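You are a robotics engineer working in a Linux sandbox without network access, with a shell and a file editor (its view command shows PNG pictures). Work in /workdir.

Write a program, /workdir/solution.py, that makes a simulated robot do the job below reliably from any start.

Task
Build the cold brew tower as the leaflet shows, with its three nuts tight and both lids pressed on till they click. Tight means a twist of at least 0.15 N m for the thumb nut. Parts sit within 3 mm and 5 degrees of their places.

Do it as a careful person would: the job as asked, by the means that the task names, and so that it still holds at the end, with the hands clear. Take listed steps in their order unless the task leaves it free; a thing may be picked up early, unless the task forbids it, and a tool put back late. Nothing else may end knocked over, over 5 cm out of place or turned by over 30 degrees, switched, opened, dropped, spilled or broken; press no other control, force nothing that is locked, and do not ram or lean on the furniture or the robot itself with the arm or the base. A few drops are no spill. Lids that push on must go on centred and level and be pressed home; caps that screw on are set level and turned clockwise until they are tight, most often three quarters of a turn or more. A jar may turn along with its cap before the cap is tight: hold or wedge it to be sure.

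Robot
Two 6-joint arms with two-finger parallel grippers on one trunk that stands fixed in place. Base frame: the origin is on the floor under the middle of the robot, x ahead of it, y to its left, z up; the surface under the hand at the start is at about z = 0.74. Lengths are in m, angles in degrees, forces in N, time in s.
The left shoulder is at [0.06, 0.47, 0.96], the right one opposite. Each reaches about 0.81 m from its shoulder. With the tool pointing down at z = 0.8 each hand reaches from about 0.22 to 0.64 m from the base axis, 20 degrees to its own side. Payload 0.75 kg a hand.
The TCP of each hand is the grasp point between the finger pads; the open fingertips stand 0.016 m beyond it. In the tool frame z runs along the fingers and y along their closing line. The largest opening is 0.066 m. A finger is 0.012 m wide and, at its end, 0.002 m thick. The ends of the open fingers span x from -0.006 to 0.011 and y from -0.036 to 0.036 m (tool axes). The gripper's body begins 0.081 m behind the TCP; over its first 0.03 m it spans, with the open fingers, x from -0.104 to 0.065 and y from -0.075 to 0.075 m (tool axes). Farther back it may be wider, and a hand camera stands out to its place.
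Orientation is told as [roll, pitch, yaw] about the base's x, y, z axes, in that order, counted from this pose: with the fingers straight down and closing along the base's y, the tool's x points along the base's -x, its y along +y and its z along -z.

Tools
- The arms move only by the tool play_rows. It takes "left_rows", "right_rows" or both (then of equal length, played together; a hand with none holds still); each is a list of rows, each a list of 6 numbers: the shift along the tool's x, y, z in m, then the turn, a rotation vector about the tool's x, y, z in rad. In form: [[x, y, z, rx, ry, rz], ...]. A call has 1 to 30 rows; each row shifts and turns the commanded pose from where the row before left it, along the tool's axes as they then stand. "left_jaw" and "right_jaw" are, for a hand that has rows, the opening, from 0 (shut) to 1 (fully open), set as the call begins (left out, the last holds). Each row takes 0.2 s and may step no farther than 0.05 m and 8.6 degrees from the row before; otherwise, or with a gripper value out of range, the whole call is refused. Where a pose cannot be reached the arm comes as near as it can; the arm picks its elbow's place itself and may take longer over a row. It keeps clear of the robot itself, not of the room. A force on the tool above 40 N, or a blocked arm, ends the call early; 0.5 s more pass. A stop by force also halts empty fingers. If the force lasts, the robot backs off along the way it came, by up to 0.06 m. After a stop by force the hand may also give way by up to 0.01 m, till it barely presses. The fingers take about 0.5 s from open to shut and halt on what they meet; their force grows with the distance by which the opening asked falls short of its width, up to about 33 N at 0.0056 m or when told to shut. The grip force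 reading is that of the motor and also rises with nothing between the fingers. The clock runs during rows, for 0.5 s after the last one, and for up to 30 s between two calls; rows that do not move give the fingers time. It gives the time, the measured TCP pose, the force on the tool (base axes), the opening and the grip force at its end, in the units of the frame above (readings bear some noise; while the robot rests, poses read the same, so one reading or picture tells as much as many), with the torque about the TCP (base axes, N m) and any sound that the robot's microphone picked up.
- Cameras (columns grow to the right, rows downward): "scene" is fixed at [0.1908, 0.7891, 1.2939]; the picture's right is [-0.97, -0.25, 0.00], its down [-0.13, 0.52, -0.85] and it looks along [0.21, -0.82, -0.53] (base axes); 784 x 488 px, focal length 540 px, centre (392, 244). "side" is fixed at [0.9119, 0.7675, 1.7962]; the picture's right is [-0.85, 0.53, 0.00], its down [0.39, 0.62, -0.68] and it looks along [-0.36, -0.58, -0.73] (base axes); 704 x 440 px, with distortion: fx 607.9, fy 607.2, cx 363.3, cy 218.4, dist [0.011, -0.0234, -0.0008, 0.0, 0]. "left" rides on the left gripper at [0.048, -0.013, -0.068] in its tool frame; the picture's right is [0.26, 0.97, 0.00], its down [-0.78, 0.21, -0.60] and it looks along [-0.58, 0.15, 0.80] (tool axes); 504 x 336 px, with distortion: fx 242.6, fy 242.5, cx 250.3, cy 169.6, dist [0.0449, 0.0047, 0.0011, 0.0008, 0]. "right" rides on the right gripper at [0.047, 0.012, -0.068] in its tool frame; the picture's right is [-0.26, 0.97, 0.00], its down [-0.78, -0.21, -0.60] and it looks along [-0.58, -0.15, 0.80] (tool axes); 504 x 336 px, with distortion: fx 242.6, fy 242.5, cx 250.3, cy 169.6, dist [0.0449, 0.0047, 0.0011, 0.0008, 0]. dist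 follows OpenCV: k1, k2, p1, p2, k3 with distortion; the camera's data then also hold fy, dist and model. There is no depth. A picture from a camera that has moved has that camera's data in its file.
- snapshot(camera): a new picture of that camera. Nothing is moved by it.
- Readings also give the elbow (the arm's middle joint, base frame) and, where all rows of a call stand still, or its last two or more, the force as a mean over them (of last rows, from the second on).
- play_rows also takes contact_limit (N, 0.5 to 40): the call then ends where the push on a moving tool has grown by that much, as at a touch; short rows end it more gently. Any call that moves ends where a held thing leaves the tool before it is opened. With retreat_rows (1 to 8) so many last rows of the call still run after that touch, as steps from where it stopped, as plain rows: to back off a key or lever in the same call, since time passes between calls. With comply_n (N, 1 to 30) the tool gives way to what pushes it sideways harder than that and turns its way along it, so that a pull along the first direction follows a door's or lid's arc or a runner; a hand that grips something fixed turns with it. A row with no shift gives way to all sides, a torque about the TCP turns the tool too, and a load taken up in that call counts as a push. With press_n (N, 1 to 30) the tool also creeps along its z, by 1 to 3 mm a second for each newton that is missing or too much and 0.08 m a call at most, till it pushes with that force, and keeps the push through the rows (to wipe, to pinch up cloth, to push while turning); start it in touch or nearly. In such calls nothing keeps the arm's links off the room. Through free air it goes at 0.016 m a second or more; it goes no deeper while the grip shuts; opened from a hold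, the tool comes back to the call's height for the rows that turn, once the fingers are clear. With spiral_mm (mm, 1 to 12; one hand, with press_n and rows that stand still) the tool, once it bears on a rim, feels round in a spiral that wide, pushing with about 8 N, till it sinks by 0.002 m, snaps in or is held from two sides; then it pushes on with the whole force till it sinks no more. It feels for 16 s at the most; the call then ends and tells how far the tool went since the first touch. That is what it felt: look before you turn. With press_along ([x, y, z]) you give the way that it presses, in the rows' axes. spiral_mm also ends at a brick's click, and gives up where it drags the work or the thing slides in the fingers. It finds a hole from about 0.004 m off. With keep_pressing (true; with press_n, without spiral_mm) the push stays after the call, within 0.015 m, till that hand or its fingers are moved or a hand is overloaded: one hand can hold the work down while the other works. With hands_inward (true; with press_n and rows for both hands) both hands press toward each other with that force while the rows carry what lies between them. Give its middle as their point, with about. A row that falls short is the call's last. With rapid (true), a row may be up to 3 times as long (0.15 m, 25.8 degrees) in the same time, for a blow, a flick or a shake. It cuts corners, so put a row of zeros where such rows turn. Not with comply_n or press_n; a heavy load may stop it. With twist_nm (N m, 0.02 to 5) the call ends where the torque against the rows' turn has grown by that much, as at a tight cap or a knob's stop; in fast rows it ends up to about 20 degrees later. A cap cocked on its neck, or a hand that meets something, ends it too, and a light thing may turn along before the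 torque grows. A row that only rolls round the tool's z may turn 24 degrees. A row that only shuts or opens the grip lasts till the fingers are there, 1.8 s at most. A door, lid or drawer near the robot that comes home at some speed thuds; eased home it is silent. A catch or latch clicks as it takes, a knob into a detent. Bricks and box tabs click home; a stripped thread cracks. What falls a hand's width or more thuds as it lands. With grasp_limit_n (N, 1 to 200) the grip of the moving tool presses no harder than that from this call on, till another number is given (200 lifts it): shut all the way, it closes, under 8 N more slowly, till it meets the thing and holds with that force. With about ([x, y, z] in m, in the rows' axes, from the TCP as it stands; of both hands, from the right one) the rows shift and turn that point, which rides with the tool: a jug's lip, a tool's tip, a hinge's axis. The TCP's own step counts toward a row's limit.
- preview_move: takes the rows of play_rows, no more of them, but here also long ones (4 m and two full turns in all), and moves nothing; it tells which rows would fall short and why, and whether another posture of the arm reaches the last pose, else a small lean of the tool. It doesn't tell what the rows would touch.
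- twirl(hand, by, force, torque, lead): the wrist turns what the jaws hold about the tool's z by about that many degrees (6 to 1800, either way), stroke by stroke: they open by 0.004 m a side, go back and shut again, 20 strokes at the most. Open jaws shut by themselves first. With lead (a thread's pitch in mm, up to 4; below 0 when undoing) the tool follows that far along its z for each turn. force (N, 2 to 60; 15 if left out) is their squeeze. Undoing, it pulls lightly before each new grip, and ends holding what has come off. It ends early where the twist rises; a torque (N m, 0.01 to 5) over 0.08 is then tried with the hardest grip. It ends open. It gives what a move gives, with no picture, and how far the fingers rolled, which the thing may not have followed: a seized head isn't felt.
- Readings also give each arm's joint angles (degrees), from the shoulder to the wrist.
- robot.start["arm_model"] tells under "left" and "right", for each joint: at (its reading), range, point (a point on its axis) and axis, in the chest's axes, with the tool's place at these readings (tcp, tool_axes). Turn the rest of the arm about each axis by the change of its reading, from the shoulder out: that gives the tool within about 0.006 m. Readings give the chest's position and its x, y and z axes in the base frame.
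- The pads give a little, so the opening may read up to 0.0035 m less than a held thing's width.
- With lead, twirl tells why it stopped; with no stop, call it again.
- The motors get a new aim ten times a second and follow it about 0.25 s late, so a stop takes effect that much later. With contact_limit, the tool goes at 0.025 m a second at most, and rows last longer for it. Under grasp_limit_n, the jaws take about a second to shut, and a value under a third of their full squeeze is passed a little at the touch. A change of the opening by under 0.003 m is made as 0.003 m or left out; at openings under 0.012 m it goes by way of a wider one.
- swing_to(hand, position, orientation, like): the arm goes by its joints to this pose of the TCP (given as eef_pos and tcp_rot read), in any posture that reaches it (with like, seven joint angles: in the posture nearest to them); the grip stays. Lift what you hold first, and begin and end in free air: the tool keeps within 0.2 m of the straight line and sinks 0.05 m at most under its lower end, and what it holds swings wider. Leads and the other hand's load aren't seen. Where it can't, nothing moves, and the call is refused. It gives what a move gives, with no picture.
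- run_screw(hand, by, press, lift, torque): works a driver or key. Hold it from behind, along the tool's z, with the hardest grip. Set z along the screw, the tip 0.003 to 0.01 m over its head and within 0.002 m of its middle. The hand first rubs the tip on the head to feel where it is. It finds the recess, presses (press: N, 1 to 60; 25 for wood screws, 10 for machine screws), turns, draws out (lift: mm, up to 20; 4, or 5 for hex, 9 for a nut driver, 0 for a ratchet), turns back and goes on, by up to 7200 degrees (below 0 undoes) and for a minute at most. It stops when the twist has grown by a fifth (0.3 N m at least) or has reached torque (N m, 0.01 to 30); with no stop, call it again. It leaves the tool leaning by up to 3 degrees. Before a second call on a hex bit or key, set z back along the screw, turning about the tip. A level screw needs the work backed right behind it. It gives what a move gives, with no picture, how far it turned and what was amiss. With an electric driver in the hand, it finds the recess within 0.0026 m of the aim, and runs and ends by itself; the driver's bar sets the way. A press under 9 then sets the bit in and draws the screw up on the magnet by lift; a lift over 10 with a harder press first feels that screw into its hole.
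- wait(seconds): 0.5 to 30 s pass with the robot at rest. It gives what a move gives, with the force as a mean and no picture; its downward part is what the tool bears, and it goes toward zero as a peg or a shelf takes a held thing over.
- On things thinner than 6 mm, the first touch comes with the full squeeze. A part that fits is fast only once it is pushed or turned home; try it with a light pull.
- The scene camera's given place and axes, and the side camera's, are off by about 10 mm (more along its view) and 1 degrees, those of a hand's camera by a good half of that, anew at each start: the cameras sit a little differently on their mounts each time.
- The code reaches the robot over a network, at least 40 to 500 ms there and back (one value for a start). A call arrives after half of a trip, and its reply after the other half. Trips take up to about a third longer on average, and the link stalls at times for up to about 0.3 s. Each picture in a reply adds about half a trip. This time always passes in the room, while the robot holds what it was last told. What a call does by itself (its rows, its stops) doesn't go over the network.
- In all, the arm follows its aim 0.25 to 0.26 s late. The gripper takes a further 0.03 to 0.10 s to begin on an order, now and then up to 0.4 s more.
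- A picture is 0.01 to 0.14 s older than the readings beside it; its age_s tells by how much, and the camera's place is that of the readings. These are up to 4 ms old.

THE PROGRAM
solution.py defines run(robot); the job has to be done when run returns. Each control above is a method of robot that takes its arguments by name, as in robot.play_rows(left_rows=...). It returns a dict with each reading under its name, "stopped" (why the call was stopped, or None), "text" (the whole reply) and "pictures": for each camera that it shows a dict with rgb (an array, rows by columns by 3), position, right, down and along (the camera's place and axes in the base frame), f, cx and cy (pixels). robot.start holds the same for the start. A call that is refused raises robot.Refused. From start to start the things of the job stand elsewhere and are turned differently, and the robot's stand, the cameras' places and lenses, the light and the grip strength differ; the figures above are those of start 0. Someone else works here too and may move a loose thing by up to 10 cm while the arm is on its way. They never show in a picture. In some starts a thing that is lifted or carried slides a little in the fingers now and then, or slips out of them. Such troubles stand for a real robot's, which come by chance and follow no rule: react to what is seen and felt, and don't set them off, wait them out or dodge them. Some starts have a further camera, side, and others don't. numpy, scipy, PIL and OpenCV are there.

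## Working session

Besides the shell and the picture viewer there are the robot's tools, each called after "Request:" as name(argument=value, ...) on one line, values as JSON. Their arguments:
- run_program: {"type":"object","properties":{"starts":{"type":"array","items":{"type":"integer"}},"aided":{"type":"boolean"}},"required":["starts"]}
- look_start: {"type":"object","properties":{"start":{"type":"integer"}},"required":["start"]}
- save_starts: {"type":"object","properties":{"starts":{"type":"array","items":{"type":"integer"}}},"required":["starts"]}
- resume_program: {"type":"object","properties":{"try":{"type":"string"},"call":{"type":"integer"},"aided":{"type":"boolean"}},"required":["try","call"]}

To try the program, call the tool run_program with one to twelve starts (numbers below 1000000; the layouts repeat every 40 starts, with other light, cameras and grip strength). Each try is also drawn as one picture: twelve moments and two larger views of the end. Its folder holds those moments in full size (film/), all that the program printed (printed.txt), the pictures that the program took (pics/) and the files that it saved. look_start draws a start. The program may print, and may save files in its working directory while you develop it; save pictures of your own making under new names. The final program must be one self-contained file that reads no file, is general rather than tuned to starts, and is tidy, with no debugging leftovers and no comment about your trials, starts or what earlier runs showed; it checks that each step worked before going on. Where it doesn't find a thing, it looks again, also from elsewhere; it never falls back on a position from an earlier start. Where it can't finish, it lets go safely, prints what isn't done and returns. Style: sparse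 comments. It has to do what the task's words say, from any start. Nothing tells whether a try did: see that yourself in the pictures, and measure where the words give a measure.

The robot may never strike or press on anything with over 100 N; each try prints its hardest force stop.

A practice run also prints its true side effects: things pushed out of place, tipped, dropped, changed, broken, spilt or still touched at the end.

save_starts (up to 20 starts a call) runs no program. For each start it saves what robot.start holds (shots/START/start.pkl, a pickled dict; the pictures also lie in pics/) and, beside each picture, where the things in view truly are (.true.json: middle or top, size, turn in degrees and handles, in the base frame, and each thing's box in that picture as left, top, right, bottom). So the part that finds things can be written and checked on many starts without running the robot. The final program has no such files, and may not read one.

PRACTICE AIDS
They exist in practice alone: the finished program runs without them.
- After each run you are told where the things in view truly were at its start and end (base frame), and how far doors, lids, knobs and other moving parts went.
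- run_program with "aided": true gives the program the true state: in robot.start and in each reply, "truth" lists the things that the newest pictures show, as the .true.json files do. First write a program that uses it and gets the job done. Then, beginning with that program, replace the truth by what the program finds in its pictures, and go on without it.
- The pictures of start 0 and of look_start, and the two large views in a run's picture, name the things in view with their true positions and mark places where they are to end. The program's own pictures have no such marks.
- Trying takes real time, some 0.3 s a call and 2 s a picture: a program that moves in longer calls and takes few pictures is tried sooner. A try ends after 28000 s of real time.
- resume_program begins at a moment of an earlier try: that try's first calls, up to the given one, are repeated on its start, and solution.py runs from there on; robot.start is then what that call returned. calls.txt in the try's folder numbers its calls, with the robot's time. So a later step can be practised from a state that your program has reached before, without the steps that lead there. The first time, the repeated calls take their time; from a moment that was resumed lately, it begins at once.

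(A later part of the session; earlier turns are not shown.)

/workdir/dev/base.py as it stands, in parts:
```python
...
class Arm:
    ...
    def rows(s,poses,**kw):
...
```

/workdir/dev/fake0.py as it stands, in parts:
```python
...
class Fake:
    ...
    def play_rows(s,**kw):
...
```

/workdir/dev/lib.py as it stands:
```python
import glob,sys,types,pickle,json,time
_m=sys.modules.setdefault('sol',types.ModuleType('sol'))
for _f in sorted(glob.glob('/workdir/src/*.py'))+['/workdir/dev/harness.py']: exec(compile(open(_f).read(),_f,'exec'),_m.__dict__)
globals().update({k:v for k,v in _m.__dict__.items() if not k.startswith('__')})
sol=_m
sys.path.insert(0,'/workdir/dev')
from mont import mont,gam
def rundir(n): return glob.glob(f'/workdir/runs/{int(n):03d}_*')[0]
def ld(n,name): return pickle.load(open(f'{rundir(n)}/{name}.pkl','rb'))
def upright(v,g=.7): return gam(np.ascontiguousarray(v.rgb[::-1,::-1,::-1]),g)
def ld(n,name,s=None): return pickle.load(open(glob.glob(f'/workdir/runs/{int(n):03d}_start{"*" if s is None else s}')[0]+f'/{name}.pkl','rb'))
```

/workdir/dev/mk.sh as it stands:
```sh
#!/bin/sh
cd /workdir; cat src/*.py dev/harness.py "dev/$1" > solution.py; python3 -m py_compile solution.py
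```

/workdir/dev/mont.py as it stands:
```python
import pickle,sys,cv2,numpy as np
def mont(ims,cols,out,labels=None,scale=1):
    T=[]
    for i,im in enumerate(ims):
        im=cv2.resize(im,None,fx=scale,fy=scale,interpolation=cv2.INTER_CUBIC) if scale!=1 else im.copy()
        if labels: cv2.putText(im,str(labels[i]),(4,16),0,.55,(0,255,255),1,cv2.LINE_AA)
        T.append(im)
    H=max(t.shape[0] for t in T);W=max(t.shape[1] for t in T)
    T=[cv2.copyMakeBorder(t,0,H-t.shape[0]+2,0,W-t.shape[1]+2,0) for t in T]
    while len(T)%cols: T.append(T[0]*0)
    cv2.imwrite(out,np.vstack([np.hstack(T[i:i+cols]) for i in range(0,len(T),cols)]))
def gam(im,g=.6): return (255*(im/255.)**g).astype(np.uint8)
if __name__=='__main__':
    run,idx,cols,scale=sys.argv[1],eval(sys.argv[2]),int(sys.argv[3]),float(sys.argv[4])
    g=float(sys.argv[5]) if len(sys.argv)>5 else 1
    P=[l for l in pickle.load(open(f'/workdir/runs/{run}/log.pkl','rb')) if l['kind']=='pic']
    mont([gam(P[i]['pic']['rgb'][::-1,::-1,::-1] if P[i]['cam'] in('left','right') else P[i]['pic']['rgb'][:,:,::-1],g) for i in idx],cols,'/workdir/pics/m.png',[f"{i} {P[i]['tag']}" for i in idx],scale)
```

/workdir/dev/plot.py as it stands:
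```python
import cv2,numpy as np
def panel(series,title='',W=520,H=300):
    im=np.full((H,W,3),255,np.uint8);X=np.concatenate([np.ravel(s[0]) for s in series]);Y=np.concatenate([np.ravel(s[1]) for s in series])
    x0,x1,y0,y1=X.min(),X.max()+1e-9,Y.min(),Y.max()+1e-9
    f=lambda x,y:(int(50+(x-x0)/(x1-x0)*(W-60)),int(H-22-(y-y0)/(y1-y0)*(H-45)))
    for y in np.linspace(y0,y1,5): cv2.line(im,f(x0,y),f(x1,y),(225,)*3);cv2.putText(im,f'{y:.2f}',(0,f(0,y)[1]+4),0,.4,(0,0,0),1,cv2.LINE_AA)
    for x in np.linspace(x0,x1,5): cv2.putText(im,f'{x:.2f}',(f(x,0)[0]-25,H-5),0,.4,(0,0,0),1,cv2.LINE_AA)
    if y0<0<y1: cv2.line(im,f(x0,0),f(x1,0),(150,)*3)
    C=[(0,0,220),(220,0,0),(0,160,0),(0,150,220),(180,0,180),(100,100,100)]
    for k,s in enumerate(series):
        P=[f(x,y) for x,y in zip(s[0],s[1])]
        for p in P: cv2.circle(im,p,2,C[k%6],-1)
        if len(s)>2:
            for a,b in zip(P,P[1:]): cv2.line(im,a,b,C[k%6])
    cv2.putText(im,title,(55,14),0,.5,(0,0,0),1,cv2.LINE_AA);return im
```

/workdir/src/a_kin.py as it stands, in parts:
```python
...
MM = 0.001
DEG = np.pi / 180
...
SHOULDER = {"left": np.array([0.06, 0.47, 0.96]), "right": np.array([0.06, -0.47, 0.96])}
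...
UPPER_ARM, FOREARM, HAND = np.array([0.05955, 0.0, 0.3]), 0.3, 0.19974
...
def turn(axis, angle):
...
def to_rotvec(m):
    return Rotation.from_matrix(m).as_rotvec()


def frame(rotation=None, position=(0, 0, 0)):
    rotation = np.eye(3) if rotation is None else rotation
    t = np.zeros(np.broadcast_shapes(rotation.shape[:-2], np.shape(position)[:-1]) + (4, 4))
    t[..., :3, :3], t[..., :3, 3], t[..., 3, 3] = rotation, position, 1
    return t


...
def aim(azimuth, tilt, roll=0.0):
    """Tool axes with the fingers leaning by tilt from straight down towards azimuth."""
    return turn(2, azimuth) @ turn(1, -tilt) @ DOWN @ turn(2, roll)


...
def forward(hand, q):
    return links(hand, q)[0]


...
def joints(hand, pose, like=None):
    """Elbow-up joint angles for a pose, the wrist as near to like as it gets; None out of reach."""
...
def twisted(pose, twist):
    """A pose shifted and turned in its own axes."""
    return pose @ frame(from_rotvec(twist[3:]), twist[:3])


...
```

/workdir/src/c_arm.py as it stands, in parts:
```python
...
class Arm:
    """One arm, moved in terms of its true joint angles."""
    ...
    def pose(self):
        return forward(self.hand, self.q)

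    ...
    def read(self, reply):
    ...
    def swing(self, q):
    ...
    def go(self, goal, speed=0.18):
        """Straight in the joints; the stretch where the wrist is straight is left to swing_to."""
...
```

```bash
cd /workdir; cut -d' ' -f3- runs/009_start23/say.txt
```

```text
still [ 0.02  0.03 -0.09 -0.09 -0.02  0.01] [-0.24 -0.62 -0.13 -0.11  0.64 -0.2 ]
still [-0.    0.03 -0.09 -0.09 -0.06 -0.  ] [-0.26 -0.62 -0.13 -0.11  0.6  -0.21]
still [ 0.01  0.02 -0.1  -0.09 -0.2  -0.03] [-0.25 -0.63 -0.13 -0.11  0.46 -0.24]
back n1 s0 [ 0.17 -0.34  0.52  0.38 -0.27  0.27] [-0.09 -0.99  0.49  0.35  0.39  0.06]
back n1 s0 [ 0.35 -0.58  1.08 -0.02 -0.45  0.54] [ 0.09 -1.23  1.04 -0.05  0.21  0.33]
back n1 s0 [ 0.22 -0.41  1.27  0.21 -0.79  0.37] [-0.03 -1.06  1.24  0.18 -0.13  0.16]
back n1 s0 [ 0.64 -0.28  0.88 -0.02 -0.49  0.95] [ 0.39 -0.93  0.84 -0.05  0.17  0.74]
back n1 s0 [ 0.36  0.3  -0.45  0.3   0.36  0.47] [ 0.1  -0.35 -0.48  0.28  1.02  0.26]
back n1 s5 [ 0.05  0.27 -0.29  0.48 -0.28 -0.24] [-0.21 -0.38 -0.33  0.46  0.38 -0.45]
back n1 s5 [ 0.2  -0.28  0.38  0.27  0.11  0.46] [-0.06 -0.93  0.35  0.24  0.77  0.25]
back n1 s5 [ 0.44 -0.37  1.18 -0.23 -0.9   0.84] [ 0.19 -1.03  1.15 -0.25 -0.24  0.63]
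back n1 s5 [ 0.38  0.04  0.23  0.03 -0.27  0.6 ] [ 0.12 -0.61  0.19  0.    0.39  0.39]
back n1 s5 [ 0.13 -0.17  0.57  0.59 -0.5  -0.02] [-0.12 -0.82  0.54  0.57  0.16 -0.22]
back n5 s0 [ 0.47  0.08  0.15 -0.23 -0.23  0.35] [ 0.22 -0.57  0.12 -0.25  0.43  0.14]
back n5 s0 [ 0.42  0.1   0.29  0.38 -0.3   0.08] [ 0.16 -0.55  0.25  0.36  0.36 -0.13]
back n5 s0 [ 0.35 -0.04  0.38  0.77 -0.31 -0.05] [ 0.1  -0.69  0.34  0.75  0.35 -0.25]
back n5 s0 [ 0.22 -0.11  0.66  0.91 -0.69 -0.42] [-0.04 -0.76  0.62  0.89 -0.03 -0.63]
back n5 s0 [ 0.15 -0.02  0.41  0.92 -0.38 -0.53] [-0.11 -0.67  0.38  0.89  0.28 -0.74]
back n20 s0 [ 0.41 -0.13  0.58  0.3  -0.72 -0.13] [ 0.16 -0.78  0.54  0.27 -0.06 -0.34]
back n20 s0 [ 0.4   0.01  0.3   0.77 -0.7  -0.24] [ 0.14 -0.64  0.26  0.74 -0.04 -0.44]
back n20 s0 [ 0.57  0.01  0.38 -0.02 -0.61  0.17] [ 0.31 -0.64  0.34 -0.04  0.05 -0.04]
back n20 s0 [ 0.44 -0.06  0.58  0.8  -0.6  -0.27] [ 0.19 -0.71  0.55  0.77  0.06 -0.47]
back n20 s0 [ 0.54  0.16  0.09  0.68 -0.21 -0.14] [ 0.28 -0.49  0.06  0.66  0.45 -0.34]
still [ 0.53  0.19  0.04  0.68 -0.23 -0.14] [ 0.27 -0.47  0.    0.66  0.43 -0.34]
still [ 0.52  0.21 -0.02  0.62 -0.2  -0.11] [ 0.27 -0.44 -0.06  0.6   0.46 -0.32]
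still [ 0.49  0.22 -0.02  0.62 -0.24 -0.12] [ 0.24 -0.43 -0.05  0.59  0.42 -0.33]
only5 [ 0.49  0.25 -0.08  0.62 -0.21 -0.12] [ 0.24 -0.4  -0.12  0.59  0.45 -0.33]
only5 [ 0.48  0.24 -0.09  0.46 -0.49  2.75] [ 0.23 -0.41 -0.13  0.44  0.17 -0.45]
only5 [ 0.48  0.21 -0.06  0.38 -0.75  0.27] [ 0.23 -0.44 -0.1   0.36 -0.09  0.06]
only5 [ 0.47  0.27 -0.09 -0.01 -0.5   2.85] [ 0.22 -0.38 -0.13 -0.03  0.16 -0.35]
only5 [ 0.47  0.36 -0.28 -0.09 -0.11  0.9 ] [ 0.22 -0.29 -0.31 -0.12  0.55  0.69]
only5 [ 0.47  0.35 -0.26  0.16 -0.58  2.44] [ 0.22 -0.3  -0.3   0.14  0.08 -0.77]
only0 [ 0.47  0.35 -0.25  0.18 -0.57  0.45] [ 0.22 -0.3  -0.28  0.15  0.09  0.25]
only0 [ 0.48  0.37 -0.25 -0.   -0.52  0.49] [ 0.02 -0.29 -0.29 -0.03  0.14  0.28]
only0 [ 0.48  0.35 -0.2  -0.   -0.41  0.49] [ 0.23 -0.3  -0.24 -0.03  0.25  0.28]
only0 [ 0.47  0.36 -0.2  -0.03 -0.41  0.46] [ 0.01 -0.29 -0.24 -0.06  0.24  0.26]
only0 [ 0.48  0.36 -0.19 -0.   -0.42  0.46] [ 0.23 -0.29 -0.23 -0.03  0.24  0.25]
only0 [ 0.49  0.36 -0.19 -0.2  -0.42  0.51] [ 0.03 -0.29 -0.23 -0.23  0.24  0.3 ]
ramp0.03 [ 0.49  0.39 -0.23  0.09 -0.39  0.46] [ 0.27 -0.29 -0.24  0.09  0.3   0.28]
ramp0.03 [ 0.49  0.4  -0.25  0.12 -0.38  0.4 ] [ 0.29 -0.31 -0.22  0.15  0.34  0.25]
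ramp0.03 [ 0.48  0.42 -0.25  0.26 -0.39  0.25] [ 0.31 -0.32 -0.2   0.33  0.36  0.13]
ramp0.03 [ 0.47  0.43 -0.27  0.26 -0.4   0.25] [ 0.34 -0.34 -0.18  0.36  0.38  0.16]
ramp0.03 [ 0.46  0.43 -0.28  0.27 -0.4   0.24] [ 0.35 -0.37 -0.16  0.4   0.41  0.18]
ramp0.03 [ 0.45  0.44 -0.29  0.27 -0.4   0.24] [ 0.38 -0.39 -0.15  0.43  0.43  0.21]
ramp0.03 [ 0.45  0.58 -0.39 -0.02 -0.32  0.13] [ 0.41 -0.29 -0.22  0.16  0.55  0.13]
ramp0.03 [ 0.45  0.59 -0.4   0.1  -0.49 -0.06] [ 0.43 -0.31 -0.2   0.31  0.41 -0.02]
ramp0.03 [ 0.38  0.6  -0.43  0.21 -0.5  -0.22] [ 0.39 -0.32 -0.2   0.45  0.43 -0.16]
ramp0.03 [ 0.36  0.62 -0.47  0.22 -0.47 -0.2 ] [ 0.41 -0.33 -0.21  0.49  0.49 -0.11]
ramp0.03 [ 0.27  0.6  -0.46  0.35 -0.46 -0.34] [ 0.34 -0.38 -0.16  0.66  0.53 -0.21]
ramp0.03 [ 0.16  0.68 -0.49  0.51 -0.48 -0.54] [ 0.26 -0.34 -0.16  0.84  0.53 -0.39]
ramp0.03 [ 0.08  0.68 -0.51  0.27 -0.93 -0.54] [ 0.22 -0.36 -0.16  0.64  0.12 -0.36]
ramp0.03 [ 0.08  0.69 -0.42 -0.22 -1.3  -0.25] [ 0.25 -0.38 -0.03  0.17 -0.22 -0.04]
ramp0.1 [ 0.02  0.73 -0.42 -0.1  -1.3  -0.22] [ 0.29 -0.45  0.07  0.39 -0.12  0.09]
ramp0.1 [-0.01  0.76 -0.43 -0.22 -1.32 -0.25] [ 0.36 -0.52  0.16  0.37 -0.04  0.16]
ramp0.1 [-0.12  0.93 -0.49 -0.22 -1.32 -0.51] [ 0.34 -0.45  0.19  0.47  0.06  0.  ]
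ramp0.1 [-0.27  0.96 -0.66 -0.01 -1.18 -0.75] [ 0.3  -0.52  0.12  0.78  0.29 -0.14]
ramp0.1 [-0.3   1.03 -0.71 -0.42 -1.18 -0.82] [ 0.37 -0.55  0.17  0.47  0.4  -0.1 ]
ramp0.1 [-0.48  1.13 -0.8  -0.33 -1.28 -1.17] [ 0.28 -0.56  0.19  0.66  0.4  -0.36]
ramp0.1 [-0.55  1.19 -0.88 -0.3  -1.27 -1.26] [ 0.31 -0.6   0.2   0.79  0.51 -0.35]
ramp0.1 [-0.58  1.21 -0.92 -0.84 -1.78 -1.07] [ 0.39 -0.67  0.27  0.35  0.09 -0.06]
ramp0.1 [-0.74  1.46 -0.93 -0.84 -1.8  -1.06] [ 0.32 -0.53  0.36  0.45  0.17  0.05]
ramp0.1 [-0.96  1.51 -1.21 -0.8  -1.89 -1.54] [ 0.21 -0.58  0.18  0.58  0.19 -0.32]
ramp0.1 [-0.97  1.53 -1.25 -0.83 -1.86 -1.56] [ 0.3  -0.66  0.23  0.66  0.31 -0.25]
ramp0.1 [-1.19  1.54 -1.27 -0.71 -1.87 -1.96] [ 0.18 -0.75  0.31  0.87  0.4  -0.54]
ramp0.1 [-1.31  1.75 -1.31 -1.01 -2.43 -1.93] [ 0.15 -0.64  0.37  0.67 -0.05 -0.41]
ramp0.1 [-1.39  1.72 -1.3  -1.21 -2.58 -1.73] [ 0.17 -0.77  0.48  0.57 -0.1  -0.12]
ramp0.3 [-1.63  1.95 -1.45 -1.52 -2.78 -2.24] [ 0.23 -0.84  0.64  0.56 -0.01 -0.32]
ramp0.3 [-1.77  2.3  -1.83 -2.3  -2.84 -2.23] [ 0.4  -0.8   0.56  0.08  0.23 -0.02]
ramp0.3 [-2.02  2.57 -1.92 -2.61 -3.3  -2.21] [ 0.45 -0.83  0.76  0.07  0.07  0.31]
ramp0.3 [-2.45  3.07 -2.79 -2.42 -3.29 -2.97] [ 0.31 -0.64  0.19  0.56  0.38 -0.16]
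ramp0.3 [-2.87  3.46 -3.04 -2.51 -3.45 -3.62] [ 0.2  -0.55  0.24  0.76  0.52 -0.51]
ramp0.3 [-3.09  3.71 -3.28 -3.11 -4.11 -3.52] [ 0.27 -0.61  0.3   0.46  0.15 -0.1 ]
ramp0.3 [-3.43  3.89 -3.32 -3.3  -4.52 -4.13] [ 0.23 -0.73  0.56  0.57  0.04 -0.42]
ramp0.3 [-3.58  4.48 -4.23 -4.1  -4.5  -4.05] [ 0.39 -0.44 -0.05  0.07  0.36 -0.04]
ramp0.3 [-3.94  4.7  -4.49 -4.19 -4.8  -4.02] [ 0.33 -0.53 -0.01  0.27  0.36  0.29]
ramp0.3 [-4.2   5.   -4.7  -4.28 -4.89 -4.53] [ 0.37 -0.53  0.09  0.48  0.58  0.08]
ramp0.3 [-4.5   5.29 -4.89 -4.62 -5.51 -4.85] [ 0.37 -0.55  0.19  0.44  0.25  0.07]
ramp0.3 [-4.88  5.8  -5.56 -4.51 -5.5  -5.64] [ 0.29 -0.34 -0.18  0.85  0.56 -0.43]
ramp0.3 [-5.1   6.05 -5.79 -5.33 -5.79 -5.56] [ 0.36 -0.4  -0.11  0.32  0.57 -0.05]
ramp0.3 [-5.5   6.23 -6.   -5.44 -6.08 -6.15] [ 0.27 -0.52 -0.02  0.51  0.58 -0.33]
contact [ 0.3  -0.68  0.67  0.53 -0.17  0.09]
contact [ 0.43 -0.61  0.71  0.27 -0.05 -0.  ]
contact [ 0.22 -0.3   0.14  0.85  0.03 -0.35]
contact [ 0.55 -0.62  0.51 -0.28 -0.03  0.47]
contact [ 0.56 -0.49 -0.01  0.34  0.31  0.27]
real 95 cpu 1
```

```bash
cd /workdir; cat > dev/x2.py <<'E'
PARK = {h: np.radians([s * 12, -22, 105, 0, 85, 0]) for h, s in (("left", 1), ("right", -1))}
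@harnessed
def run(robot):
    arms = [Arm(robot, h) for h in SHOULDER]
    arms[0].partner, arms[1].partner = arms[1], arms[0]
    for arm in arms:
        arm.swing(arm.q - [0, max(0.02, (1.06 - arm.pose[2, 3]) / 0.45), 0, 0, 0, 0])
    for arm in arms: arm.go(PARK[arm.hand])
    for a in arms: a.go(joints(a.hand, frame(aim(0.0, 30 * DEG), SHOULDER[a.hand] + [0.45, 0, 0.05])))
    T = [forward(a.hand, a.order) for a in arms]
    def do(tag, rows):
        o = robot.play_rows(left_rows=[list(map(float, rows[0]))], right_rows=[list(map(float, rows[1]))])
        for i, a in enumerate(arms): a.read(o); T[i] = twisted(T[i], rows[i])
        KEEP.append((tag, [joints(a.hand, t) for a, t in zip(arms, T)], [a.q for a in arms], list(T)))
    def wr(axis, ang):
        t = frame(None, [0, 0, -HAND]) @ frame(turn(axis, ang)) @ frame(None, [0, 0, HAND]); return np.r_[t[:3, 3], to_rotvec(t[:3, :3])]
    e = np.eye(6)
    for s in [1] * 40 + [-1] * 40: do('a', [wr(1, s * 0.06 * DEG), e[4] * s * 0.06 * DEG])
    for s in [1] * 40 + [-1] * 40: do('b', [e[1] * s * 0.2 * MM, e[3] * s * 0.06 * DEG])
    for s in [1, -1] * 15: do('c', [wr(1, s * 1.0 * DEG), e[5] * s * 3 * DEG])
E
dev/mk.sh x2.py
```

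```text
(no output)
```

Request:
run_program(starts=[23])

```text
start 23: the program ran to its end; ended at 228 s after 196 calls; force stops 0; side effects: none; picture: runs/010_start23/film.png
truly, at the start (base frame, m): tower base middle [0.42, -0.015, 0.858], turned 83.0 degrees; bamboo sleeve middle [0.57, 0.436, 0.792], turned 89.0 degrees; bamboo sleeve middle [0.569, 0.386, 0.792], turned 89.0 degrees; bamboo sleeve middle [0.569, 0.336, 0.792], turned 89.0 degrees; bamboo sleeve middle [0.568, 0.286, 0.792], turned 89.0 degrees; bamboo sleeve middle [0.568, 0.236, 0.792], turned 89.0 degrees; bamboo sleeve middle [0.567, 0.186, 0.792], turned 89.0 degrees; round shelf middle [0.362, 0.392, 0.759], turned -91.0 degrees; round shelf middle [0.361, 0.234, 0.759], turned -91.0 degrees; cork coaster middle [0.279, -0.226, 0.751], turned -28.0 degrees; coffee beaker middle [0.566, -0.192, 0.775], turned -120.0 degrees; narrow brew cup middle [0.641, -0.346, 0.772], turned 89.0 degrees; filter disc middle [0.443, -0.308, 0.776], turned -44.0 degrees; wide water tank middle [0.506, -0.408, 0.781], turned 147.0 degrees; drip needle middle [0.431, -0.424, 0.789], turned 90.0 degrees; thumb nut middle [0.489, 0.392, 0.754], turned 89.0 degrees
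truly, at the end (base frame, m): tower base middle [0.42, -0.015, 0.858], turned 83.0 degrees; bamboo sleeve middle [0.57, 0.436, 0.792], turned 89.0 degrees; bamboo sleeve middle [0.569, 0.386, 0.792], turned 89.0 degrees; bamboo sleeve middle [0.569, 0.336, 0.792], turned 89.0 degrees; bamboo sleeve middle [0.568, 0.286, 0.792], turned 89.0 degrees; bamboo sleeve middle [0.568, 0.236, 0.792], turned 89.0 degrees; bamboo sleeve middle [0.567, 0.186, 0.792], turned 89.0 degrees; round shelf middle [0.362, 0.392, 0.759], turned -91.0 degrees; round shelf middle [0.361, 0.234, 0.759], turned -91.0 degrees; cork coaster middle [0.279, -0.226, 0.751], turned -28.0 degrees; coffee beaker middle [0.566, -0.192, 0.775], turned -120.0 degrees; narrow brew cup middle [0.641, -0.346, 0.772], turned 89.0 degrees; filter disc middle [0.443, -0.308, 0.776], turned -44.0 degrees; wide water tank middle [0.506, -0.408, 0.781], turned 147.0 degrees; drip needle middle [0.431, -0.424, 0.789], turned 90.0 degrees; thumb nut middle [0.489, 0.392, 0.754], turned 89.0 degrees
[196 228] real 127 cpu 1
```

```bash
cd /workdir/dev; cat > a3.py <<'E'
from lib import *
from plot import panel
K=ld(10,'keep');ims=[]
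for tag in 'abc':
  for i in (0,1):
    R=[k for k in K if k[0]==tag];c=np.degrees([k[1][i] for k in R]);r=np.degrees([k[2][i] for k in R]);x=np.arange(len(R))
    for js in ((0,1,2),(3,4,5)):
        ims.append(panel([(x,r[:,j]-r[0,j],1) for j in js]+[(x,c[:,j]-c[0,j]) for j in js],f'{tag} arm{i} joints{js} (r,b,g; cmd o,m,k)',440,330))
mont(ims,4,'../pics/m.png')
E
python3 a3.py
```

```text
(no output)
```

View /workdir/pics/m.png

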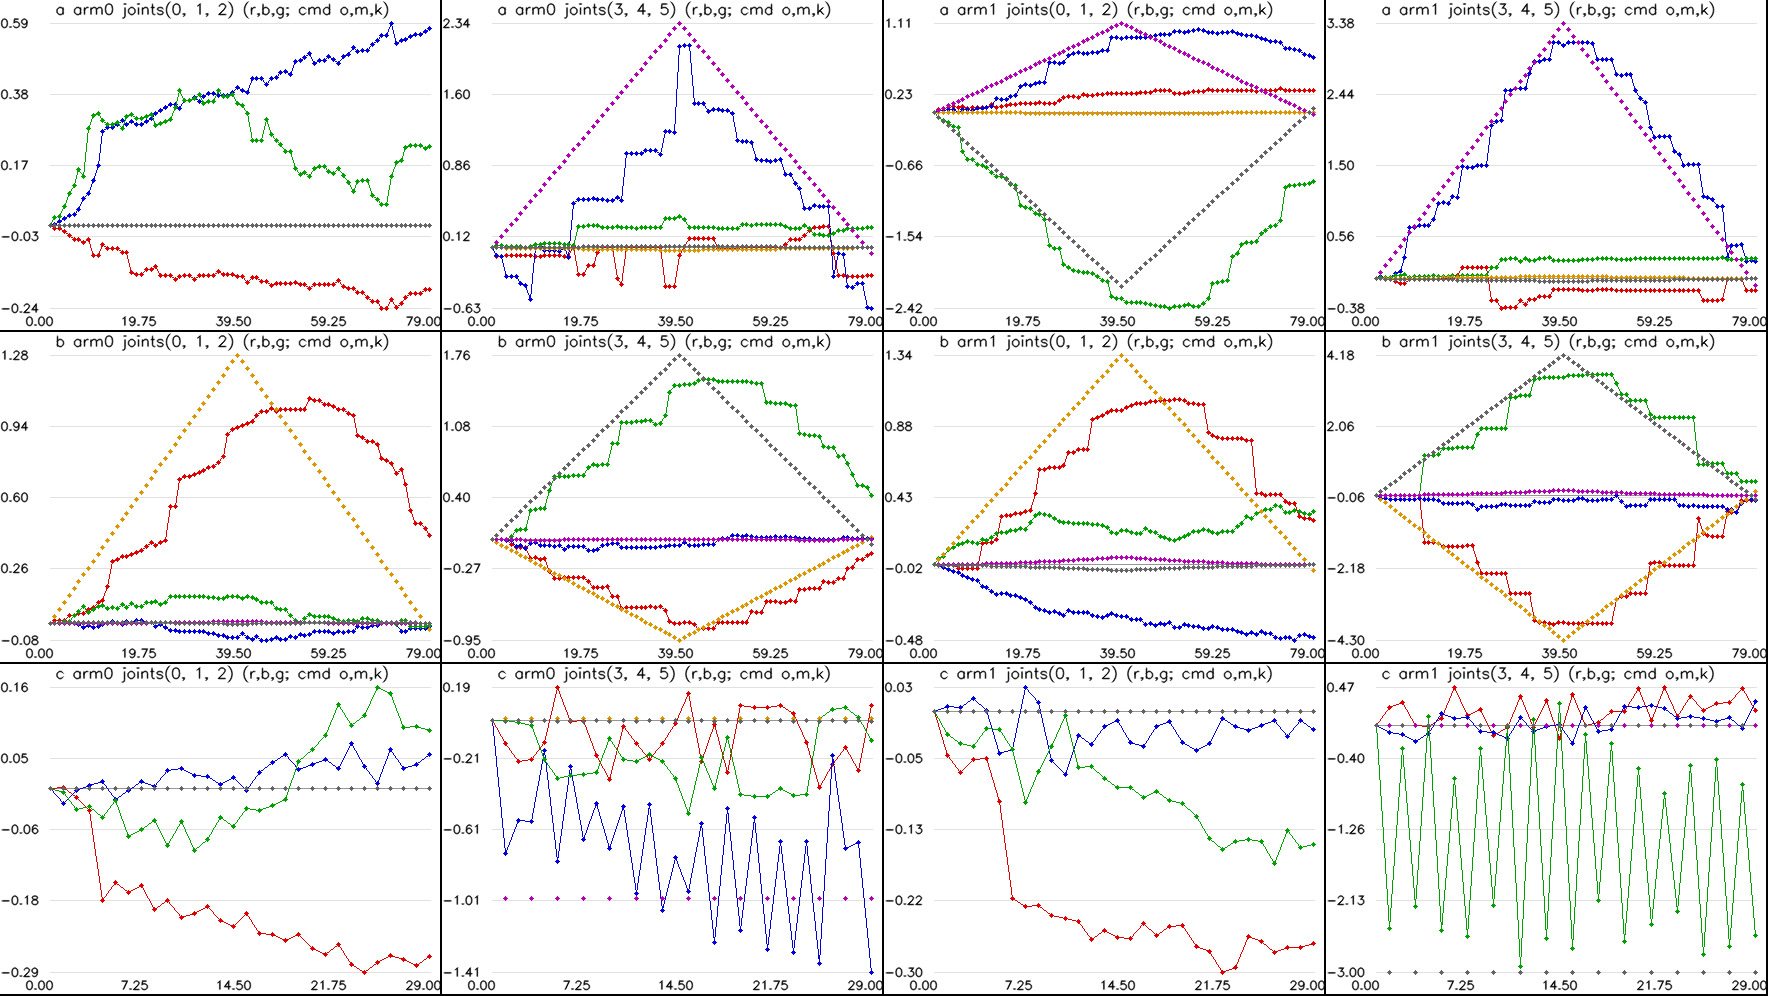

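```bash
cd /workdir; ls; wc -l src/* dev/*; cat src/a_kin.py
```

```text
__pycache__
dev
pics
runs
shots
solution.py
src
start0
t_geo.py
t_list.py
     183 src/a_kin.py
     150 src/b_space.py
     156 src/c_arm.py
     250 src/d_view.py
      19 dev/a1.py
      16 dev/a2.py
       9 dev/a3.py
      41 dev/base.py
      32 dev/cal0.py
      12 dev/chk1.py
      57 dev/design.py
      10 dev/dry.py
      39 dev/ex2.py
      49 dev/ex3.py
      41 dev/ex4.py
      32 dev/fake0.py
      17 dev/fr1.py
      33 dev/fr2.py
      46 dev/harness.py
      35 dev/kin.py
      11 dev/lib.py
       2 dev/mk.sh
      17 dev/mont.py
      15 dev/plot.py
      21 dev/sfm0.py
      28 dev/sfm1.py
      45 dev/sfm2.py
     103 dev/sfm2_005_start0.pkl
      52 dev/sfm3.py
     717 dev/sfm3_005_start0.pkl
      34 dev/sfm4.py
     154 dev/sfm4_005_start0.pkl
      27 dev/sfm5.py
  123071 dev/sfm_005_start0.pkl
      17 dev/t_cal.py
      52 dev/x1.py
      20 dev/x2.py
  125613 total
"""Builds the cold brew tower with two arms, guided by the hand cameras."""
import functools
import itertools

import cv2
import numpy as np
from scipy import sparse
from scipy.spatial import ConvexHull, cKDTree
from scipy.spatial.transform import Rotation

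MM = 0.001
DEG = np.pi / 180
UP = np.array([0.0, 0.0, 1.0])
TABLE, TRAY = 0.74, 0.745


class Trouble(Exception):
    pass


class Halted(Trouble):
    pass


# ---------------------------------------------------------------- kinematics

SHOULDER = {"left": np.array([0.06, 0.47, 0.96]), "right": np.array([0.06, -0.47, 0.96])}
SENSE = {"left": np.array([-1, 1, 1, -1, 1, -1.0]), "right": np.ones(6)}
UPPER_ARM, FOREARM, HAND = np.array([0.05955, 0.0, 0.3]), 0.3, 0.19974
LOWEST = np.radians([-110, -60, 22, -160, -80, -162])
HIGHEST = np.radians([110, 66, 160, 160, 119, 162])
DOWN = np.diag([-1.0, 1.0, -1.0])


def norm(v):
    return np.linalg.norm(v, axis=-1)


def unit(v):
    return v / norm(v)[..., None]


def turn(axis, angle):
    c, s = np.cos(angle), np.sin(angle)
    i, j = (axis + 1) % 3, (axis + 2) % 3
    m = np.zeros(np.shape(angle) + (3, 3))
    m[..., axis, axis] = 1
    m[..., i, i], m[..., j, j], m[..., j, i], m[..., i, j] = c, c, s, -s
    return m


def from_rotvec(v):
    return Rotation.from_rotvec(v).as_matrix()


def to_rotvec(m):
    return Rotation.from_matrix(m).as_rotvec()


def frame(rotation=None, position=(0, 0, 0)):
    rotation = np.eye(3) if rotation is None else rotation
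    t = np.zeros(np.broadcast_shapes(rotation.shape[:-2], np.shape(position)[:-1]) + (4, 4))
    t[..., :3, :3], t[..., :3, 3], t[..., 3, 3] = rotation, position, 1
    return t


def inverse(t):
    return np.linalg.inv(t)


def carry(t, points):
    return np.asarray(points) @ np.swapaxes(t[..., :3, :3], -1, -2) + (
        t[..., None, :3, 3] if t.ndim > 2 else t[:3, 3])


def shifted(t, shift):
    return frame(t[..., :3, :3], t[..., :3, 3] + shift)


def heading(angle):
    return np.array([np.cos(angle), np.sin(angle), 0.0])


def bearing(v):
    return np.arctan2(v[1], v[0])


def wrap(angle, period=2 * np.pi):
    return (angle + period / 2) % period - period / 2


def aim(azimuth, tilt, roll=0.0):
    """Tool axes with the fingers leaning by tilt from straight down towards azimuth."""
    return turn(2, azimuth) @ turn(1, -tilt) @ DOWN @ turn(2, roll)


def links(hand, q):
    """The tool's pose, a point on each joint's axis, and the axes."""
    q = np.asarray(q)
    waist = turn(2, q[..., 0])
    upper = waist @ turn(1, q[..., 1])
    fore = upper @ turn(1, q[..., 2])
    rolled = fore @ turn(2, q[..., 3])
    tool = rolled @ turn(1, q[..., 4]) @ turn(2, q[..., 5])
    elbow = SHOULDER[hand] + upper @ UPPER_ARM
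    wrist = elbow + FOREARM * fore[..., 2]
    shoulder = SHOULDER[hand] + 0 * elbow
    points = np.stack([shoulder, shoulder, elbow, wrist, wrist, wrist], -2)
    axes = np.stack([waist[..., 2], waist[..., 1], waist[..., 1], fore[..., 2], rolled[..., 1], tool[..., 2]], -2)
    return frame(tool, wrist + HAND * tool[..., 2]), points, axes


def forward(hand, q):
    return links(hand, q)[0]


def jacobian(hand, q, point=None):
    pose, points, axes = links(hand, q)
    point = pose[:3, 3] if point is None else point
    return np.hstack([np.cross(axes, point - points), axes]).T


def joints(hand, pose, like=None):
    """Elbow-up joint angles for a pose, the wrist as near to like as it gets; None out of reach."""
    r = pose[:3, :3]
    w = pose[:3, 3] - HAND * r[:, 2] - SHOULDER[hand]
    d, upper = norm(w), norm(UPPER_ARM)
    if not 0.1 < d < upper + FOREARM:
        return None
    slope = np.arctan2(np.hypot(w[0], w[1]), w[2])
    q0 = bearing(w)
    q1 = slope - np.arccos((upper**2 + d * d - FOREARM**2) / (2 * upper * d)) - np.arctan2(UPPER_ARM[0], UPPER_ARM[2])
    q2 = slope + np.arccos((FOREARM**2 + d * d - upper**2) / (2 * FOREARM * d)) - q1
    m = (turn(2, q0) @ turn(1, q1 + q2)).T @ r
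    near = 0.0 if like is None else like[3]
    q3 = near + wrap(np.arctan2(m[1, 2], m[0, 2]) - near, np.pi)
    m = turn(2, q3).T @ m
    q4 = np.arctan2(m[0, 2], m[2, 2])
    m = turn(1, q4).T @ m
    q5 = np.arctan2(m[1, 0], m[0, 0])
    return np.array([q0, q1, q2, q3, q4, q5 if like is None else like[5] + wrap(q5 - like[5])])


def gravity_torque(hand, q):
    pose, points, axes = links(hand, q)
    elbow, wrist, along = points[..., 2, :], points[..., 3, :], pose[..., :3, 2]
    masses = [(0.8, (SHOULDER[hand] + elbow) / 2, 2), (0.7, 0.39 * elbow + 0.61 * wrist, 3),
              (0.75, wrist + 0.084 * along, 5)]
    return sum(-9.81 * mass * np.cross(axes, centre[..., None, :] - points)[..., 2] * (np.arange(6) < count)
               for mass, centre, count in masses)


def blend(start, end, count):
    """Poses evenly spaced from start (left out) to end."""
    t = np.arange(1, count + 1)[:, None] / count
    spin = to_rotvec(end[:3, :3] @ start[:3, :3].T)
    return frame(from_rotvec(t * spin) @ start[:3, :3], start[:3, 3] + t * (end[:3, 3] - start[:3, 3]))


def twisted(pose, twist):
    """A pose shifted and turned in its own axes."""
    return pose @ frame(from_rotvec(twist[3:]), twist[:3])


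def apart(a, b):
    """Distance and angle between two poses."""
    return norm(a[..., :3, 3] - b[..., :3, 3]), norm(to_rotvec(a[..., :3, :3] @ np.swapaxes(b[..., :3, :3], -1, -2)))


def trace(hand, poses, like=None):
    """Joint angles through a row of poses; None if one is out of reach."""
    path = []
    for pose in poses:
        like = joints(hand, pose, like)
        if like is None:
            return None
        path.append(like)


def leeway(path):
    """The least angle between a path and the ends of the joints' travel."""
    return min((path - LOWEST).min(), (HIGHEST - path).min())
```

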